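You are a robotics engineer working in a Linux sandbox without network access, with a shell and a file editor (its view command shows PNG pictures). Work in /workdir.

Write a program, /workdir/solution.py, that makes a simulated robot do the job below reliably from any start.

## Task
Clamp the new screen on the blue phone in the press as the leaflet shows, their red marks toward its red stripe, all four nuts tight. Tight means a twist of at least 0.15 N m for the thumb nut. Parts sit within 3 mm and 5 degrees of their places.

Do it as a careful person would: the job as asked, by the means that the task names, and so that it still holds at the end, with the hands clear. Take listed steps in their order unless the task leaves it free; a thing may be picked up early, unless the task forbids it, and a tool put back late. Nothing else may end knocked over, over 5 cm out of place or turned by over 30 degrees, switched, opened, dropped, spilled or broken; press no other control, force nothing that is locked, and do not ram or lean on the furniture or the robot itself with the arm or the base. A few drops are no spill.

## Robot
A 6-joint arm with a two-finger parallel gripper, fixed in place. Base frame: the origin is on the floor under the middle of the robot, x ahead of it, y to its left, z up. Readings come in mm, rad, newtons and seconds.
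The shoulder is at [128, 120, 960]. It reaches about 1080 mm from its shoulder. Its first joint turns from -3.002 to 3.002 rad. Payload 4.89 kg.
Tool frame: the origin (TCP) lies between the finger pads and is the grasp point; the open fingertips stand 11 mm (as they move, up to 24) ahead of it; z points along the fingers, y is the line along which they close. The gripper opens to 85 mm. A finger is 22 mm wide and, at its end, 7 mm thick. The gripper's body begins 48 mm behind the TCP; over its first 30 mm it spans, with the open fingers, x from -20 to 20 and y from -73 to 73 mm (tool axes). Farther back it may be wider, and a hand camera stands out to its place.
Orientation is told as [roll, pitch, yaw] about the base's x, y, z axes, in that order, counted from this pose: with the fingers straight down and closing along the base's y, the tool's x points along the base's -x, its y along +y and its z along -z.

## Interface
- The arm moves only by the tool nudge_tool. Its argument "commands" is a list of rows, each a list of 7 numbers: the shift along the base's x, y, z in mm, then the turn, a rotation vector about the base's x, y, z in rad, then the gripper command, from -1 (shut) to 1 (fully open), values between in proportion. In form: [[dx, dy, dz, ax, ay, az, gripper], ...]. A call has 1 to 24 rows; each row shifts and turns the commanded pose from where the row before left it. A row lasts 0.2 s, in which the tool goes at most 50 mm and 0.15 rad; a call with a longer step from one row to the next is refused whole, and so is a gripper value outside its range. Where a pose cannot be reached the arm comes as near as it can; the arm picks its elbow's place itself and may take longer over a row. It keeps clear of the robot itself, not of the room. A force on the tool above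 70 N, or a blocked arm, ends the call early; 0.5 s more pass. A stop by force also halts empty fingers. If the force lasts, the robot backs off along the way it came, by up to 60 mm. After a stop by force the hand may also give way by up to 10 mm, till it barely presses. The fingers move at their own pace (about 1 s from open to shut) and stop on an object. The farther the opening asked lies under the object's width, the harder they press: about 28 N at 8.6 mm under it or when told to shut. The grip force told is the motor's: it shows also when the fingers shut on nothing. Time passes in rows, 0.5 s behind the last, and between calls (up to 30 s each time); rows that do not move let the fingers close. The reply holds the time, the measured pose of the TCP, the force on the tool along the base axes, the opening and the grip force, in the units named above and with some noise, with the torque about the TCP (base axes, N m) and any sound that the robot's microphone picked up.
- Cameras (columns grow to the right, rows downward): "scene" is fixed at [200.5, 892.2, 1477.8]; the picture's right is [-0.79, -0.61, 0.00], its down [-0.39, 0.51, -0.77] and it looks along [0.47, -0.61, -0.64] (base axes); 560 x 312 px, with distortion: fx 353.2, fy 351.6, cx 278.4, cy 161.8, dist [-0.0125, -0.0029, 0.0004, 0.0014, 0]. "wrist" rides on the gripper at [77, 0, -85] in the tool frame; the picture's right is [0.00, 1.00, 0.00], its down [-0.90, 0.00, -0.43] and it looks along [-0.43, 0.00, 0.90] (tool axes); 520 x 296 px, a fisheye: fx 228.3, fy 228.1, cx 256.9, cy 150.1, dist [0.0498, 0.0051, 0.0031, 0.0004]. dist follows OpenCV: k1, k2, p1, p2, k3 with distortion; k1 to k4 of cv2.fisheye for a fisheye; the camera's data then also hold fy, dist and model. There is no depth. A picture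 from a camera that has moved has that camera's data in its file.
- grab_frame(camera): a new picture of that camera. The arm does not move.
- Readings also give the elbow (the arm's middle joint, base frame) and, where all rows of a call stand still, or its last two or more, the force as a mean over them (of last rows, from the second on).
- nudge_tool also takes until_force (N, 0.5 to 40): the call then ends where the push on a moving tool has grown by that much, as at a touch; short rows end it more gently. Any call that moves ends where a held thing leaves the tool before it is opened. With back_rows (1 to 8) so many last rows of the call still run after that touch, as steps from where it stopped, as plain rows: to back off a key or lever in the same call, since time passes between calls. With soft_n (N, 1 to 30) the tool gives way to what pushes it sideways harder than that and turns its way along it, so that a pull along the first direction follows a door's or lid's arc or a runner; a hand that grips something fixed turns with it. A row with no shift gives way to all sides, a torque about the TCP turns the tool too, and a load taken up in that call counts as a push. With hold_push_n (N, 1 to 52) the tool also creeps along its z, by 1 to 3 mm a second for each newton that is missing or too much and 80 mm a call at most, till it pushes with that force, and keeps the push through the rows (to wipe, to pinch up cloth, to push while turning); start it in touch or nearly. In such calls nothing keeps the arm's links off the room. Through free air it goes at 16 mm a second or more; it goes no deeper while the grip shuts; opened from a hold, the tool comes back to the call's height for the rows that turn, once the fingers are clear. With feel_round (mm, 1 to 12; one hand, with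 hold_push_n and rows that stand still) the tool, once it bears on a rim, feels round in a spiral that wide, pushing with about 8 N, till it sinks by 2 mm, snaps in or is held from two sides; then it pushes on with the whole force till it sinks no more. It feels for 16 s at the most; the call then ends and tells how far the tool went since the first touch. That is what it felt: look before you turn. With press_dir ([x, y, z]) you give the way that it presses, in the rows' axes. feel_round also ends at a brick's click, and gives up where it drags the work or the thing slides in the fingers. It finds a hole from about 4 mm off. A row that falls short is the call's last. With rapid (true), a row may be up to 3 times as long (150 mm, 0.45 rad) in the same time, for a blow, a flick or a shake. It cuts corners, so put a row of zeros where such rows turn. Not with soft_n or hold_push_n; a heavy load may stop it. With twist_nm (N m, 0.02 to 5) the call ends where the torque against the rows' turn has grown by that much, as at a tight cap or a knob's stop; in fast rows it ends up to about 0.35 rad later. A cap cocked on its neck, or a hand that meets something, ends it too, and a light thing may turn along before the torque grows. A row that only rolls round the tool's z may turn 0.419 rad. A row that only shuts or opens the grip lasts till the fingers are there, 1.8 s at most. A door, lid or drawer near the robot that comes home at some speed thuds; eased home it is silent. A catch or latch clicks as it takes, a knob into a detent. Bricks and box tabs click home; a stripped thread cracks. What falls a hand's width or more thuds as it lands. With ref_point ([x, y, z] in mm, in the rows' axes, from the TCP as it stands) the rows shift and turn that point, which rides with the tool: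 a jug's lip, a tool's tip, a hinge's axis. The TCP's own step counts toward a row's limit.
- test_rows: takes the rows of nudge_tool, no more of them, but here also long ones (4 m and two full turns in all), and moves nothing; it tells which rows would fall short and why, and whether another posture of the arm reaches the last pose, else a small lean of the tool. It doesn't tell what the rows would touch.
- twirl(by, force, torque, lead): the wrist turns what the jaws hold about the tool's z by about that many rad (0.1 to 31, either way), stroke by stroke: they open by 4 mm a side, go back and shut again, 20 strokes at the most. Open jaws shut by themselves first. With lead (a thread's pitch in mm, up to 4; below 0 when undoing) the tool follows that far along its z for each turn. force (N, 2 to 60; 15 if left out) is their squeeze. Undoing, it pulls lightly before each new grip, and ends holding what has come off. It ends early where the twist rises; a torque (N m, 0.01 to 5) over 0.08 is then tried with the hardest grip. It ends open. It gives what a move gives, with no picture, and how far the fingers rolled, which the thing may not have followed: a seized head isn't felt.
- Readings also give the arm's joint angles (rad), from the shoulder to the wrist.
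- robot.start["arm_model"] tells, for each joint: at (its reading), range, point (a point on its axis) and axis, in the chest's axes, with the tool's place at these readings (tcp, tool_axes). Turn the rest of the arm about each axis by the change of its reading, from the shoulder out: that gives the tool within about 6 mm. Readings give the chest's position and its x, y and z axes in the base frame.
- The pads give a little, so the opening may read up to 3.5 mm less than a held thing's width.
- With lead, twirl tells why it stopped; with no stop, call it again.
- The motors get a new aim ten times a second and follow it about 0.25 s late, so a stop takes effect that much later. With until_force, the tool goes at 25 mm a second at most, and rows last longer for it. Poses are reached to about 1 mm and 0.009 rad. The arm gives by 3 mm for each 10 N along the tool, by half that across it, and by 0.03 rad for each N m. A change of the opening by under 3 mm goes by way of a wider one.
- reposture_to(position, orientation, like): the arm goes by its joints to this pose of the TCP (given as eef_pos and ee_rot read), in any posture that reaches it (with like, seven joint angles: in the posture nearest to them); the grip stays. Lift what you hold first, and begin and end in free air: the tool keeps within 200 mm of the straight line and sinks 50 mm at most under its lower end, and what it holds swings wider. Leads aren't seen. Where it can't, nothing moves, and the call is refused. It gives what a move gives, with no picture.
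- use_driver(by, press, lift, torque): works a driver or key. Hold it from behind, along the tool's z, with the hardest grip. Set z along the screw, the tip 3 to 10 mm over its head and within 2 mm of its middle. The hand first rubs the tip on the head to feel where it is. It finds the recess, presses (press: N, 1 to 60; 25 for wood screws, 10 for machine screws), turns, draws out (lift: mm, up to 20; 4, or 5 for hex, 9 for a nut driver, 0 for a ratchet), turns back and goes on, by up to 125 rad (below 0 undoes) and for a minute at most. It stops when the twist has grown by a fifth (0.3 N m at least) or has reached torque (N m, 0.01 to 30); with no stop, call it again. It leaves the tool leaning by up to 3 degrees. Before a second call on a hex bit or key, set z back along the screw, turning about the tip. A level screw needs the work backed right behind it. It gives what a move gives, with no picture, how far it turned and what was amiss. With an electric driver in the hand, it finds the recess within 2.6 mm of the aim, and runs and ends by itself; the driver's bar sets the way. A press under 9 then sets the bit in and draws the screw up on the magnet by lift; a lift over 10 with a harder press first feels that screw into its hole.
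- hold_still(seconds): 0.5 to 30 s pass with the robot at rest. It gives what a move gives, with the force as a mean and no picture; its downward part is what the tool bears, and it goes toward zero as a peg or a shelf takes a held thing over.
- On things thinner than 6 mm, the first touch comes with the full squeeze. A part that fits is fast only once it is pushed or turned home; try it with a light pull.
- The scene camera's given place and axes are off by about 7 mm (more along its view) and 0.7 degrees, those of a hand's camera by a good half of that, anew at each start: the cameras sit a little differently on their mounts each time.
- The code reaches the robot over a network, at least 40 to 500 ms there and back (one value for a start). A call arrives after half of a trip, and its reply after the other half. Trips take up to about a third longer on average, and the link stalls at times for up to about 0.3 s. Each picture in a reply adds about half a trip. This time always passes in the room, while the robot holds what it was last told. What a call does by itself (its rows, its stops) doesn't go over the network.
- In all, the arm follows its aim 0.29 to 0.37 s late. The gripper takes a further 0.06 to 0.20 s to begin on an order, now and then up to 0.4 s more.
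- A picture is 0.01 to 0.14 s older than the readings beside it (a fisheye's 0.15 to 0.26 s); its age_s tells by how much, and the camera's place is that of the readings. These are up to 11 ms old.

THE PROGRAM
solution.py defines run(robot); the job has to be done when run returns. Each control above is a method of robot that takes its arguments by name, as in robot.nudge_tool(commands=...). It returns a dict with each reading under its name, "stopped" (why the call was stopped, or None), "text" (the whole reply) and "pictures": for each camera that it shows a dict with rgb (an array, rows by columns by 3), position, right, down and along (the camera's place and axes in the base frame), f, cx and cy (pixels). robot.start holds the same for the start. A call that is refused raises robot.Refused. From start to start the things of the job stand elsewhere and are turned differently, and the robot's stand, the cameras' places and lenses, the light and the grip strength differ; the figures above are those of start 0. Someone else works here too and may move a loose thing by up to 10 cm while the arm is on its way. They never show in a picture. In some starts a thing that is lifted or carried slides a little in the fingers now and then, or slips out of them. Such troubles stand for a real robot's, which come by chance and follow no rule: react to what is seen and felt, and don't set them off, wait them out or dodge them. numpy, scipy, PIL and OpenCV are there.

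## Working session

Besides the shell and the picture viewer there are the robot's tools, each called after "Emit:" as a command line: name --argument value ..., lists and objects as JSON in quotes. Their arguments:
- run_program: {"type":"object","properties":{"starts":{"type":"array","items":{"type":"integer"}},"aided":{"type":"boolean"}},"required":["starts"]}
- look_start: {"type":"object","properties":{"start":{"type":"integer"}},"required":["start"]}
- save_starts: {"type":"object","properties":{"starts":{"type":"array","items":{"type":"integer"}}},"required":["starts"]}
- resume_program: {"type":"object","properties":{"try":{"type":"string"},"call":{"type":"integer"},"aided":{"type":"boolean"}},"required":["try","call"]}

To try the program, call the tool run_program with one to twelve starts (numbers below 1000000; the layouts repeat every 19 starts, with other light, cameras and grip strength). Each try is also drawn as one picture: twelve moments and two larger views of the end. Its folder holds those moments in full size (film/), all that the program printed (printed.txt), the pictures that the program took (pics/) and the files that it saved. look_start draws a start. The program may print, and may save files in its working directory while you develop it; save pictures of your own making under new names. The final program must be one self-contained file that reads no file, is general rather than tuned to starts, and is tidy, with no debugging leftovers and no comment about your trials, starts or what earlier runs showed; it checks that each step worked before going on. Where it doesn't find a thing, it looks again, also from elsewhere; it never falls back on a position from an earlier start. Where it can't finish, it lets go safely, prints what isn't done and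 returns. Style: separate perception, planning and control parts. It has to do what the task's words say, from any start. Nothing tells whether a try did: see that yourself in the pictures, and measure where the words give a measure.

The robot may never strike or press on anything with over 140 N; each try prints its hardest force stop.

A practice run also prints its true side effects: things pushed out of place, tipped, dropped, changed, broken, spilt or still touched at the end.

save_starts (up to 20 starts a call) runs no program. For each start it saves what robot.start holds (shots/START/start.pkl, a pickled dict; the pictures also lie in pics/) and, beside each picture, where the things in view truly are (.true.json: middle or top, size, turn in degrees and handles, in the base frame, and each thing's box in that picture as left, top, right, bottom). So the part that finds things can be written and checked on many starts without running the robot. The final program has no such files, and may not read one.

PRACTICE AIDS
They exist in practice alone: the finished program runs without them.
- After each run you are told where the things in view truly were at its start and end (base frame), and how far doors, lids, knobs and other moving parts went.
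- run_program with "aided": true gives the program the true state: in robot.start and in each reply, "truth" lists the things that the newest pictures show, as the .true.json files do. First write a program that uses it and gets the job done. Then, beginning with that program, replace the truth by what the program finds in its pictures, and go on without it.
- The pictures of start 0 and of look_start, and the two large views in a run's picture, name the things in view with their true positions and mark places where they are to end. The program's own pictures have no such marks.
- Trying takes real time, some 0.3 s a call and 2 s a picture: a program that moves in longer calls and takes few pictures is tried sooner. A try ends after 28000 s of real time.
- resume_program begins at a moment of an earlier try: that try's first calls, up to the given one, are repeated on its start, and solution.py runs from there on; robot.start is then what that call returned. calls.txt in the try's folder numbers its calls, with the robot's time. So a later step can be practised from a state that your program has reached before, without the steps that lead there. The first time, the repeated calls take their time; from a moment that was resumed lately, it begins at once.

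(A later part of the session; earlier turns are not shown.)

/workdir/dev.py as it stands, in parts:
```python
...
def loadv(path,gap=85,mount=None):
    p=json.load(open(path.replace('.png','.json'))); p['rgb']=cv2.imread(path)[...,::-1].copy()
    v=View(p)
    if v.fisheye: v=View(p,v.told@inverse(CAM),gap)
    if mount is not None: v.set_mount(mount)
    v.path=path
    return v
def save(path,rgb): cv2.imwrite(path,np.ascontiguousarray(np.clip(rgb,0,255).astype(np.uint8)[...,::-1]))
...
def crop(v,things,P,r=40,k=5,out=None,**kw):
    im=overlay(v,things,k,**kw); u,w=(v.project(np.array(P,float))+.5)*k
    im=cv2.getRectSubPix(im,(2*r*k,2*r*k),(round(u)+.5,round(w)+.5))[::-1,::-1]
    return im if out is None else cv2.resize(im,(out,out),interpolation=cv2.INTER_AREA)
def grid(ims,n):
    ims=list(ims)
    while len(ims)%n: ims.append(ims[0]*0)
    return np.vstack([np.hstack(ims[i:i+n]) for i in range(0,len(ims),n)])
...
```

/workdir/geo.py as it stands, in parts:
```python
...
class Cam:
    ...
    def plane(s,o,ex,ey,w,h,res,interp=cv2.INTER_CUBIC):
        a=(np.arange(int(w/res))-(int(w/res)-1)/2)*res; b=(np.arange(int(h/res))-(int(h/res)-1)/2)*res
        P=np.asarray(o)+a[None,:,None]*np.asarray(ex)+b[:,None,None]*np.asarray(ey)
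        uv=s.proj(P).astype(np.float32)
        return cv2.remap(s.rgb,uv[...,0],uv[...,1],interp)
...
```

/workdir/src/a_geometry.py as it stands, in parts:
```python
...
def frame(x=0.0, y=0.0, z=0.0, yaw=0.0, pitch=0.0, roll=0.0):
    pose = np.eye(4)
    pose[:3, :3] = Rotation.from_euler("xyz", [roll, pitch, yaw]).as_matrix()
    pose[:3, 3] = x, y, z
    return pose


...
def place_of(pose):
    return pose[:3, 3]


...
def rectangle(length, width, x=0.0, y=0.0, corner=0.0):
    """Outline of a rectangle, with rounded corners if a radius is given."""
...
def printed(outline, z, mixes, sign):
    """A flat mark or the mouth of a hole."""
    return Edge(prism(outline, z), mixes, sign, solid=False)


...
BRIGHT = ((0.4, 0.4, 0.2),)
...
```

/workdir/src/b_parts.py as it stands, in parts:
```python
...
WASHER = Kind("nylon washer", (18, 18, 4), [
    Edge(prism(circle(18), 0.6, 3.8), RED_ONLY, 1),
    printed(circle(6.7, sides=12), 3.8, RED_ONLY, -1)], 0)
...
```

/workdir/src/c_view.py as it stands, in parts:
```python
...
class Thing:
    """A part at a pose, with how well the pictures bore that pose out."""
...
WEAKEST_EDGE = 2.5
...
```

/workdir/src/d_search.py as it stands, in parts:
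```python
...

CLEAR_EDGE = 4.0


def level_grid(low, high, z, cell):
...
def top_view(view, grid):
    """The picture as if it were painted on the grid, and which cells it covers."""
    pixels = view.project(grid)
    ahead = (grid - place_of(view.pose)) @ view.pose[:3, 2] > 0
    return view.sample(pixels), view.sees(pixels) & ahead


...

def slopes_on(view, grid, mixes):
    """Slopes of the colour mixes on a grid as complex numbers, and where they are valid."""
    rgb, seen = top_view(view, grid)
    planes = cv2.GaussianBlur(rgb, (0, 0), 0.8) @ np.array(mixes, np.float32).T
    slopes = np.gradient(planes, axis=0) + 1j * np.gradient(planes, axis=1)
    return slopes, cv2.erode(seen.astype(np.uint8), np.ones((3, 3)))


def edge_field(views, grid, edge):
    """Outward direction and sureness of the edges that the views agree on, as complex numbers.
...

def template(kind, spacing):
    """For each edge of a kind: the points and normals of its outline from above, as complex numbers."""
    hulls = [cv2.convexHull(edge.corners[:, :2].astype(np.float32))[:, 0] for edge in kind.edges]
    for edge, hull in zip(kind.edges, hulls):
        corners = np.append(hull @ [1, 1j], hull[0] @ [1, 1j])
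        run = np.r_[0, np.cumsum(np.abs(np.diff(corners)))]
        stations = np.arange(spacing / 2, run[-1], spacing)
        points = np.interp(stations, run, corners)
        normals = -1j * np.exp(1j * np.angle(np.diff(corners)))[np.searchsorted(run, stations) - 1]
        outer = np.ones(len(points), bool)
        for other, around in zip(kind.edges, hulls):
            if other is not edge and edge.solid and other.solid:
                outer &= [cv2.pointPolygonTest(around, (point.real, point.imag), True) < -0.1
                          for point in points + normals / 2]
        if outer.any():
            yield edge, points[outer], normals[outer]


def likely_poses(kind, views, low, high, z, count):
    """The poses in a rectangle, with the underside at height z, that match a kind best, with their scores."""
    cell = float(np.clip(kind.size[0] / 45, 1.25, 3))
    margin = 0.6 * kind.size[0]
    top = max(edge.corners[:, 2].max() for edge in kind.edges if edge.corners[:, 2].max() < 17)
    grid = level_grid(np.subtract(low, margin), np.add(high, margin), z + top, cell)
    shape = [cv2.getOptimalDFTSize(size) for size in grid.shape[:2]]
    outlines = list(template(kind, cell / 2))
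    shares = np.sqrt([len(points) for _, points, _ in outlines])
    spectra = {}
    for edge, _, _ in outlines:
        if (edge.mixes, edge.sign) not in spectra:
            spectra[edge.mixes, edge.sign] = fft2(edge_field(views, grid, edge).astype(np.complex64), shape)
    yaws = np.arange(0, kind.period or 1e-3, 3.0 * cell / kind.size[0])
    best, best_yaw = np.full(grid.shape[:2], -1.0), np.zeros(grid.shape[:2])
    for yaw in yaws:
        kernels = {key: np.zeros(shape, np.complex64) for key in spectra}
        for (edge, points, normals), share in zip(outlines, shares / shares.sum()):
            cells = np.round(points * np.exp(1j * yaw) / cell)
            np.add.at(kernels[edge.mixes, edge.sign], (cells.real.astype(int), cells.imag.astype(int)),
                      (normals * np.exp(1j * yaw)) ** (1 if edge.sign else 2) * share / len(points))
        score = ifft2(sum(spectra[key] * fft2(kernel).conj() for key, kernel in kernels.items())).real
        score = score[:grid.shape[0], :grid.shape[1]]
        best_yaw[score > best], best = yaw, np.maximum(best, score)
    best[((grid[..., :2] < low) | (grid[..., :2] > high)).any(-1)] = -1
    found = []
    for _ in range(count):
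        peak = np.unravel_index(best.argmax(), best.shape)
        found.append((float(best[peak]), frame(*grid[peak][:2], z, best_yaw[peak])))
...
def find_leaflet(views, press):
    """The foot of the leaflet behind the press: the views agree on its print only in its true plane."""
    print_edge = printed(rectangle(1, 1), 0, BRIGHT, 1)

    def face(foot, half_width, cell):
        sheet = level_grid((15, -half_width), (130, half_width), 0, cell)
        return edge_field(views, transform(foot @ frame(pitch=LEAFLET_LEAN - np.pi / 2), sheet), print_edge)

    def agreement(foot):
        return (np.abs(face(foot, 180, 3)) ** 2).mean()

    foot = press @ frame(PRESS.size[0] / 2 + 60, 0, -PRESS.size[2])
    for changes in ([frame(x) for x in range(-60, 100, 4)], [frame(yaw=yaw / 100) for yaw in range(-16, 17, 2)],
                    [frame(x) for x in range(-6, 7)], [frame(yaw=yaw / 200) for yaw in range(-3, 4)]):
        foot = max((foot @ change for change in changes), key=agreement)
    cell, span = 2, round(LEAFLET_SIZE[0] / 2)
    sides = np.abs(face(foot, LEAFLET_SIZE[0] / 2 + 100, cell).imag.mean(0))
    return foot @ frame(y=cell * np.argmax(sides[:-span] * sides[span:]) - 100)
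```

```bash
cd /workdir; python3 - <<'EOF'
s=open('src/d_search.py').read()
a=s.index('def slopes_on'); b=s.index('def template')
s=s[:a]+'''def edge_field(views, grid, mixes, sign):
    """Outward direction and sureness of the edges that the views agree on in the grid's plane.

    The numbers are complex. With sign 0, edges of either sign count and the angles are doubled.
    """
    total, weights = np.zeros(grid.shape[:2], np.complex64), 1e-9
    for view in views:
        rgb, seen = top_view(view, grid)
        planes = cv2.GaussianBlur(rgb, (0, 0), 0.8) @ np.array(mixes, np.float32).T
        slopes = np.gradient(planes, axis=0) + 1j * np.gradient(planes, axis=1)
        if sign:
            sureness = -sign * slopes[..., 0] / (np.abs(slopes[..., 0]) + WEAKEST_EDGE)
        else:
            sureness = (slopes ** 2).sum(-1) / ((np.abs(slopes) ** 2).sum(-1) + WEAKEST_EDGE ** 2)
        sight = place_of(view.pose) - grid
        weight = np.abs(sight[..., 2]) ** 3 / (sight ** 2).sum(-1) ** 2
        weight *= cv2.erode(seen.astype(np.uint8), np.ones((3, 3)))
        total, weights = total + weight * sureness, weights + weight
    return (total / weights).astype(np.complex64)


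'''+s[b:]
s=s.replace("CLEAR_EDGE = 4.0\n\n","")
s=s.replace('''    """For each edge of a kind: the points and normals of its outline from above, as complex numbers."""''','''    """For each edge of a kind: its mixes and sign, and its outline from above in complex numbers.

    A solid's top may be lighter or darker than its sides, so its sign is left open.
    """''')
s=s.replace("            yield edge, points[outer], normals[outer]","            yield (edge.mixes, 0 if edge.solid else edge.sign), points[outer], normals[outer]")
s=s.replace('''    spectra = {}
    for edge, _, _ in outlines:
        if (edge.mixes, edge.sign) not in spectra:
            spectra[edge.mixes, edge.sign] = fft2(edge_field(views, grid, edge).astype(np.complex64), shape)
''','''    spectra = {key: fft2(edge_field(views, grid, *key), shape) for key in {key for key, _, _ in outlines}}
''')
s=s.replace("for (edge, points, normals), share in","for (key, points, normals), share in").replace("kernels[edge.mixes, edge.sign]","kernels[key]").replace("(1 if edge.sign else 2)","(1 if key[1] else 2)")
s=s.replace('''    print_edge = printed(rectangle(1, 1), 0, BRIGHT, 1)

''','').replace("sheet), print_edge)","sheet), BRIGHT, 1)")
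s=s.replace('''    return foot @ frame(y=cell * np.argmax(sides[:-span] * sides[span:]) - 100)''','''    shifts = np.arange(-100, 100, cell)
    return foot @ frame(y=shifts[np.argmax(sides[:-span] * sides[span:] * np.exp(-0.5 * (shifts / 50) ** 2))])''')
open('src/d_search.py','w').write(s)
EOF
cat > t4s.py <<'EOF'
import re,numpy as np
for k in ('phone','scree','pad','plate','bar','washe','stop','nut'):
    T=[];F=[]
    for l in open('/workdir/v/o'):
        if l.split()[0]==k:
            a,b=l.split('|'); g=lambda s:[list(map(int,m)) for m in re.findall(r'(-?\d+)/(\d+) ([+-]\d+)\((-?\d+),(-?\d+),(-?\d+)\)',s)]
            T+=g(a);F+=g(b)
    T=np.array(T);F=np.array(F); c=T[:,3:]/T[:,3:].max(1,keepdims=True)
    print(k,'true min',T[:,:3].min(0),'max dz',T[:,2].max(),'false max',F[:,:2].max(0),'rel colour',c.min(0).round(2),c.max(0).round(2),'bright',T[:,3:].max(1).min(),T[:,3:].max())
EOF
export OMP_NUM_THREADS=1 OPENBLAS_NUM_THREADS=1; time (python3 t4.py $(seq 19 28) > v/o1 & python3 t4.py $(seq 29 37) > v/o2; wait); cat v/o1 v/o2 > v/o; grep leaflet v/o | cut -d' ' -f3- | tr -s '\n ' ' '; echo; python3 t4s.py;  grep -E ' (stop|nut|bar)' v/o | grep -E '^[^|]*/[1-6][0-9] '
```

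```text
[141. 0.1] 0.3 [141. 0.2] 0.1 [141. 0.] 0.0 [141. 0.2] 0.1 [141. 0.1] 0.3 [142. -1.9] 0.1 [142. 0.1] 0.3 [140. -2.] 1.2 [141. 0.2] -0.2 [141. 0.3] 0.1 [141.2 62.3] -0.2 [142. 0.2] 0.4 [140. -1.9] -0.5 [141. 0.1] 0.1 [141. -1.7] 0.4 [141. 2.1] 0.0 [141. 0.3] 0.1 [139. 0.1] -0.5 [138. 0.2] 0.1 
phone true min [66 93  0] max dz 1 false max [28 34] rel colour [0.52 0.71 1.  ] [0.75 0.89 1.  ] bright 41 98
scree true min [83 80 -1] max dz 1 false max [79 82] rel colour [0.97 0.87 0.74] [1. 1. 1.] bright 26 47
pad true min [94 94  1] max dz 2 false max [84 74] rel colour [1.   0.73 0.14] [1.   0.83 0.21] bright 102 220
plate true min [74 53 -5] max dz 1 false max [59 71] rel colour [0.98 0.74 0.15] [1. 1. 1.] bright 26 220
bar true min [57 90 -1] max dz 1 false max [53 69] rel colour [0.93 0.84 0.72] [1. 1. 1.] bright 39 145
washe true min [85 84  0] max dz 1 false max [76 73] rel colour [1.   0.89 0.75] [1. 1. 1.] bright 166 255
stop true min [31 21  0] max dz 3 false max [34 42] rel colour [0.95 0.41 0.11] [1.   0.92 1.  ] bright 99 254
nut true min [70 35 -1] max dz 1 false max [75 81] rel colour [1.   0.62 0.1 ] [1.   0.92 0.84] bright 79 254
   nut 91/90 +1(169,110,29) 89/85 +1(128,84,21) 70/40 -1(186,170,155) 70/35 -1(182,167,152) | 70/31 -3(168,152,137) 68/81 +0(116,73,24)
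   stop 77/91 +1(213,100,38) 75/85 +1(211,98,39) 74/85 +1(232,114,37) 31/21 +3(94,91,99) | 30/31 +5(87,79,74) 30/15 -4(32,81,99)
real	4m31.780s
user	6m13.471s
sys	0m20.194s
```

```bash
cd /workdir; grep -A14 '===== nut' runs/008_start0/printed.txt | cut -c1-520; grep -E '^(touch|feel)' runs/008_start0/printed.txt | sed -n 17,30p | cut -c1-130; grep -E 'seen nylon' runs/008_start0/printed.txt
```

```text
===== nut
down t 537.1 [603.2, 280.6, 768.8] [0.002, 0.0, 0.003] F [-0.7, -0.1, 0.5] [0.04, -0.01, 0.02] gap 38.3 0.0  {'stops so far': '1, the hardest at 70 N'}
shut t 538.4 [603.2, 280.7, 769.0] [0.002, 0.0, 0.003] F [-0.07, 0.42, 0.29] [0.01, -0.04, 0.0] gap 26.2 27.4  {'stops so far': '1, the hardest at 70 N'}
held t 542.4 [603.9, 282.5, 849.5] [0.002, 0.0, 0.003] F [-0.13, 0.08, -0.79] [0.02, 0.03, -0.01] gap 26.2 28.1  {'stops so far': '1, the hardest at 70 N'}
  expected thumb nut [ -0.2   0.  -28.8] yaw -0.17 tilt 0.11 sup 0.00 seen 0.00 
  seen thumb nut [ -0.23  -0.72 -28.93] yaw -0.92 tilt 0.28 sup 1.00 seen 0.74
over [748.3  452.19 816.8 ] t 547.0 [748.3, 452.3, 825.8] [0.002, 0.0, 0.003] F [1.0, 0.0, -1.1] [0.02, 0.0, 0.03] gap 26.2 28.1  {'stops so far': '1, the hardest at 70 N'}
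touch 4.9 t 548.4 [748.0, 453.1, 821.7] [0.002, 0.0, 0.003] F [0.8, 0.4, 0.6] [0.05, 0.05, 0.0] gap 26.2 27.6 stopped in row 4: the force on the tool changed by as much as was asked; the commanded pos {'stops so far': '1, the hardest at 70 N'}
feel 4.6 t 553.2 [747.8, 452.9, 821.4] [0.012, -0.009, -0.006] F [-1.35, 2.43, 7.32] [-0.04, 0.0, -0.03] gap 26.2 27.9 stopped in row 4: it sank and bears again, or is held from two sides; the commanded pose i {'the tool went since the first touch': [-0.2, -0.1, -0.2], 'stops so far': '1, the hardest at 70 N'}
twirl t 620.5 [747.7, 453.0, 819.3] [0.009, 0.021, -2.259] F [-0.13, 0.14, -0.19] [0.0, 0.01, -0.03] gap 39.5 0.1  {'stops so far': '1, the hardest at 70 N', 'fingers rolled': 17.977, 'strokes': 7}
t: 620.5
eef_pos: [747.7, 453.0, 819.3]
ee_rot: [0.009, 0.021, -2.259]
ft_force: [0.2, -0.3, 0.0]
mean force: [-0.13, 0.14, -0.19]
touch 5.0 t 386.9 [748.0, 452.3, 812.2] [0.003, 0.0, 0.0] F [-0.3, 1.0, -0.4] [0.04, 0.0, -0.02] gap 18.0 27.6 stopped in row 6: t
feel -8.2 t 405.4 [747.0, 453.3, 799.0] [-0.017, -0.018, 0.003] F [0.16, 0.88, 6.84] [0.11, -0.06, -0.07] gap 18.0 27.7  {'the too
touch 4.5 t 438.3 [687.8, 356.4, 812.8] [-0.001, -0.003, -0.004] F [0.6, 1.0, -0.4] [0.02, -0.02, 0.0] gap 18.0 28.0 stopped in ro
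feel -23.5 t 458.4 [687.8, 356.7, 784.8] [0.014, 0.003, 0.011] F [0.08, 0.38, 6.19] [0.18, -0.02, 0.02] gap 18.0 27.0  {'the tool 
touch -3.2 t 490.9 [748.3, 356.5, 804.7] [-0.002, -0.002, 0.004] F [0.5, -0.1, -0.5] [-0.01, 0.01, -0.01] gap 18.1 28.3  {'stops s
touch -2.5 t 523.0 [688.6, 452.7, 804.7] [-0.002, -0.002, 0.002] F [0.1, 1.0, -0.2] [0.0, 0.0, -0.01] gap 18.1 27.8  {'stops so fa
touch 4.9 t 548.4 [748.0, 453.1, 821.7] [0.002, 0.0, 0.003] F [0.8, 0.4, 0.6] [0.05, 0.05, 0.0] gap 26.2 27.6 stopped in row 4: th
feel 4.6 t 553.2 [747.8, 452.9, 821.4] [0.012, -0.009, -0.006] F [-1.35, 2.43, 7.32] [-0.04, 0.0, -0.03] gap 26.2 27.9 stopped in 
  seen nylon washer [  0.36  -0.99 -23.16] yaw -0.00 tilt 0.40 sup 0.36 seen 0.66
  seen nylon washer [  0.3   -0.68 -24.28] yaw 0.23 tilt 0.66 sup 0.32 seen 0.66
  seen nylon washer [  0.89  -0.24 -23.68] yaw -0.11 tilt 0.72 sup 0.29 seen 0.63
  seen nylon washer [  0.19  -0.62 -22.98] yaw -0.11 tilt 0.83 sup 0.46 seen 0.63
```

```bash
cd /workdir; python3 -c "
from dev import *
m=np.array([-2.3,3.0,0.55,*np.radians([.22,.44,-.2])])
ims=[]
for n in (283,311,293,324):
    v=loadv(f'runs/008_start0/pics/{n}_wrist.png',18,m)
    t=Thing(WASHER,v.hand@frame(0,0,-23.9))
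    ims.append(crop(v,[t],place_of(t.pose),r=35,k=4,mask=True))
save('v/a.png',grid(ims,4))
"
```

```text
(no output)
```

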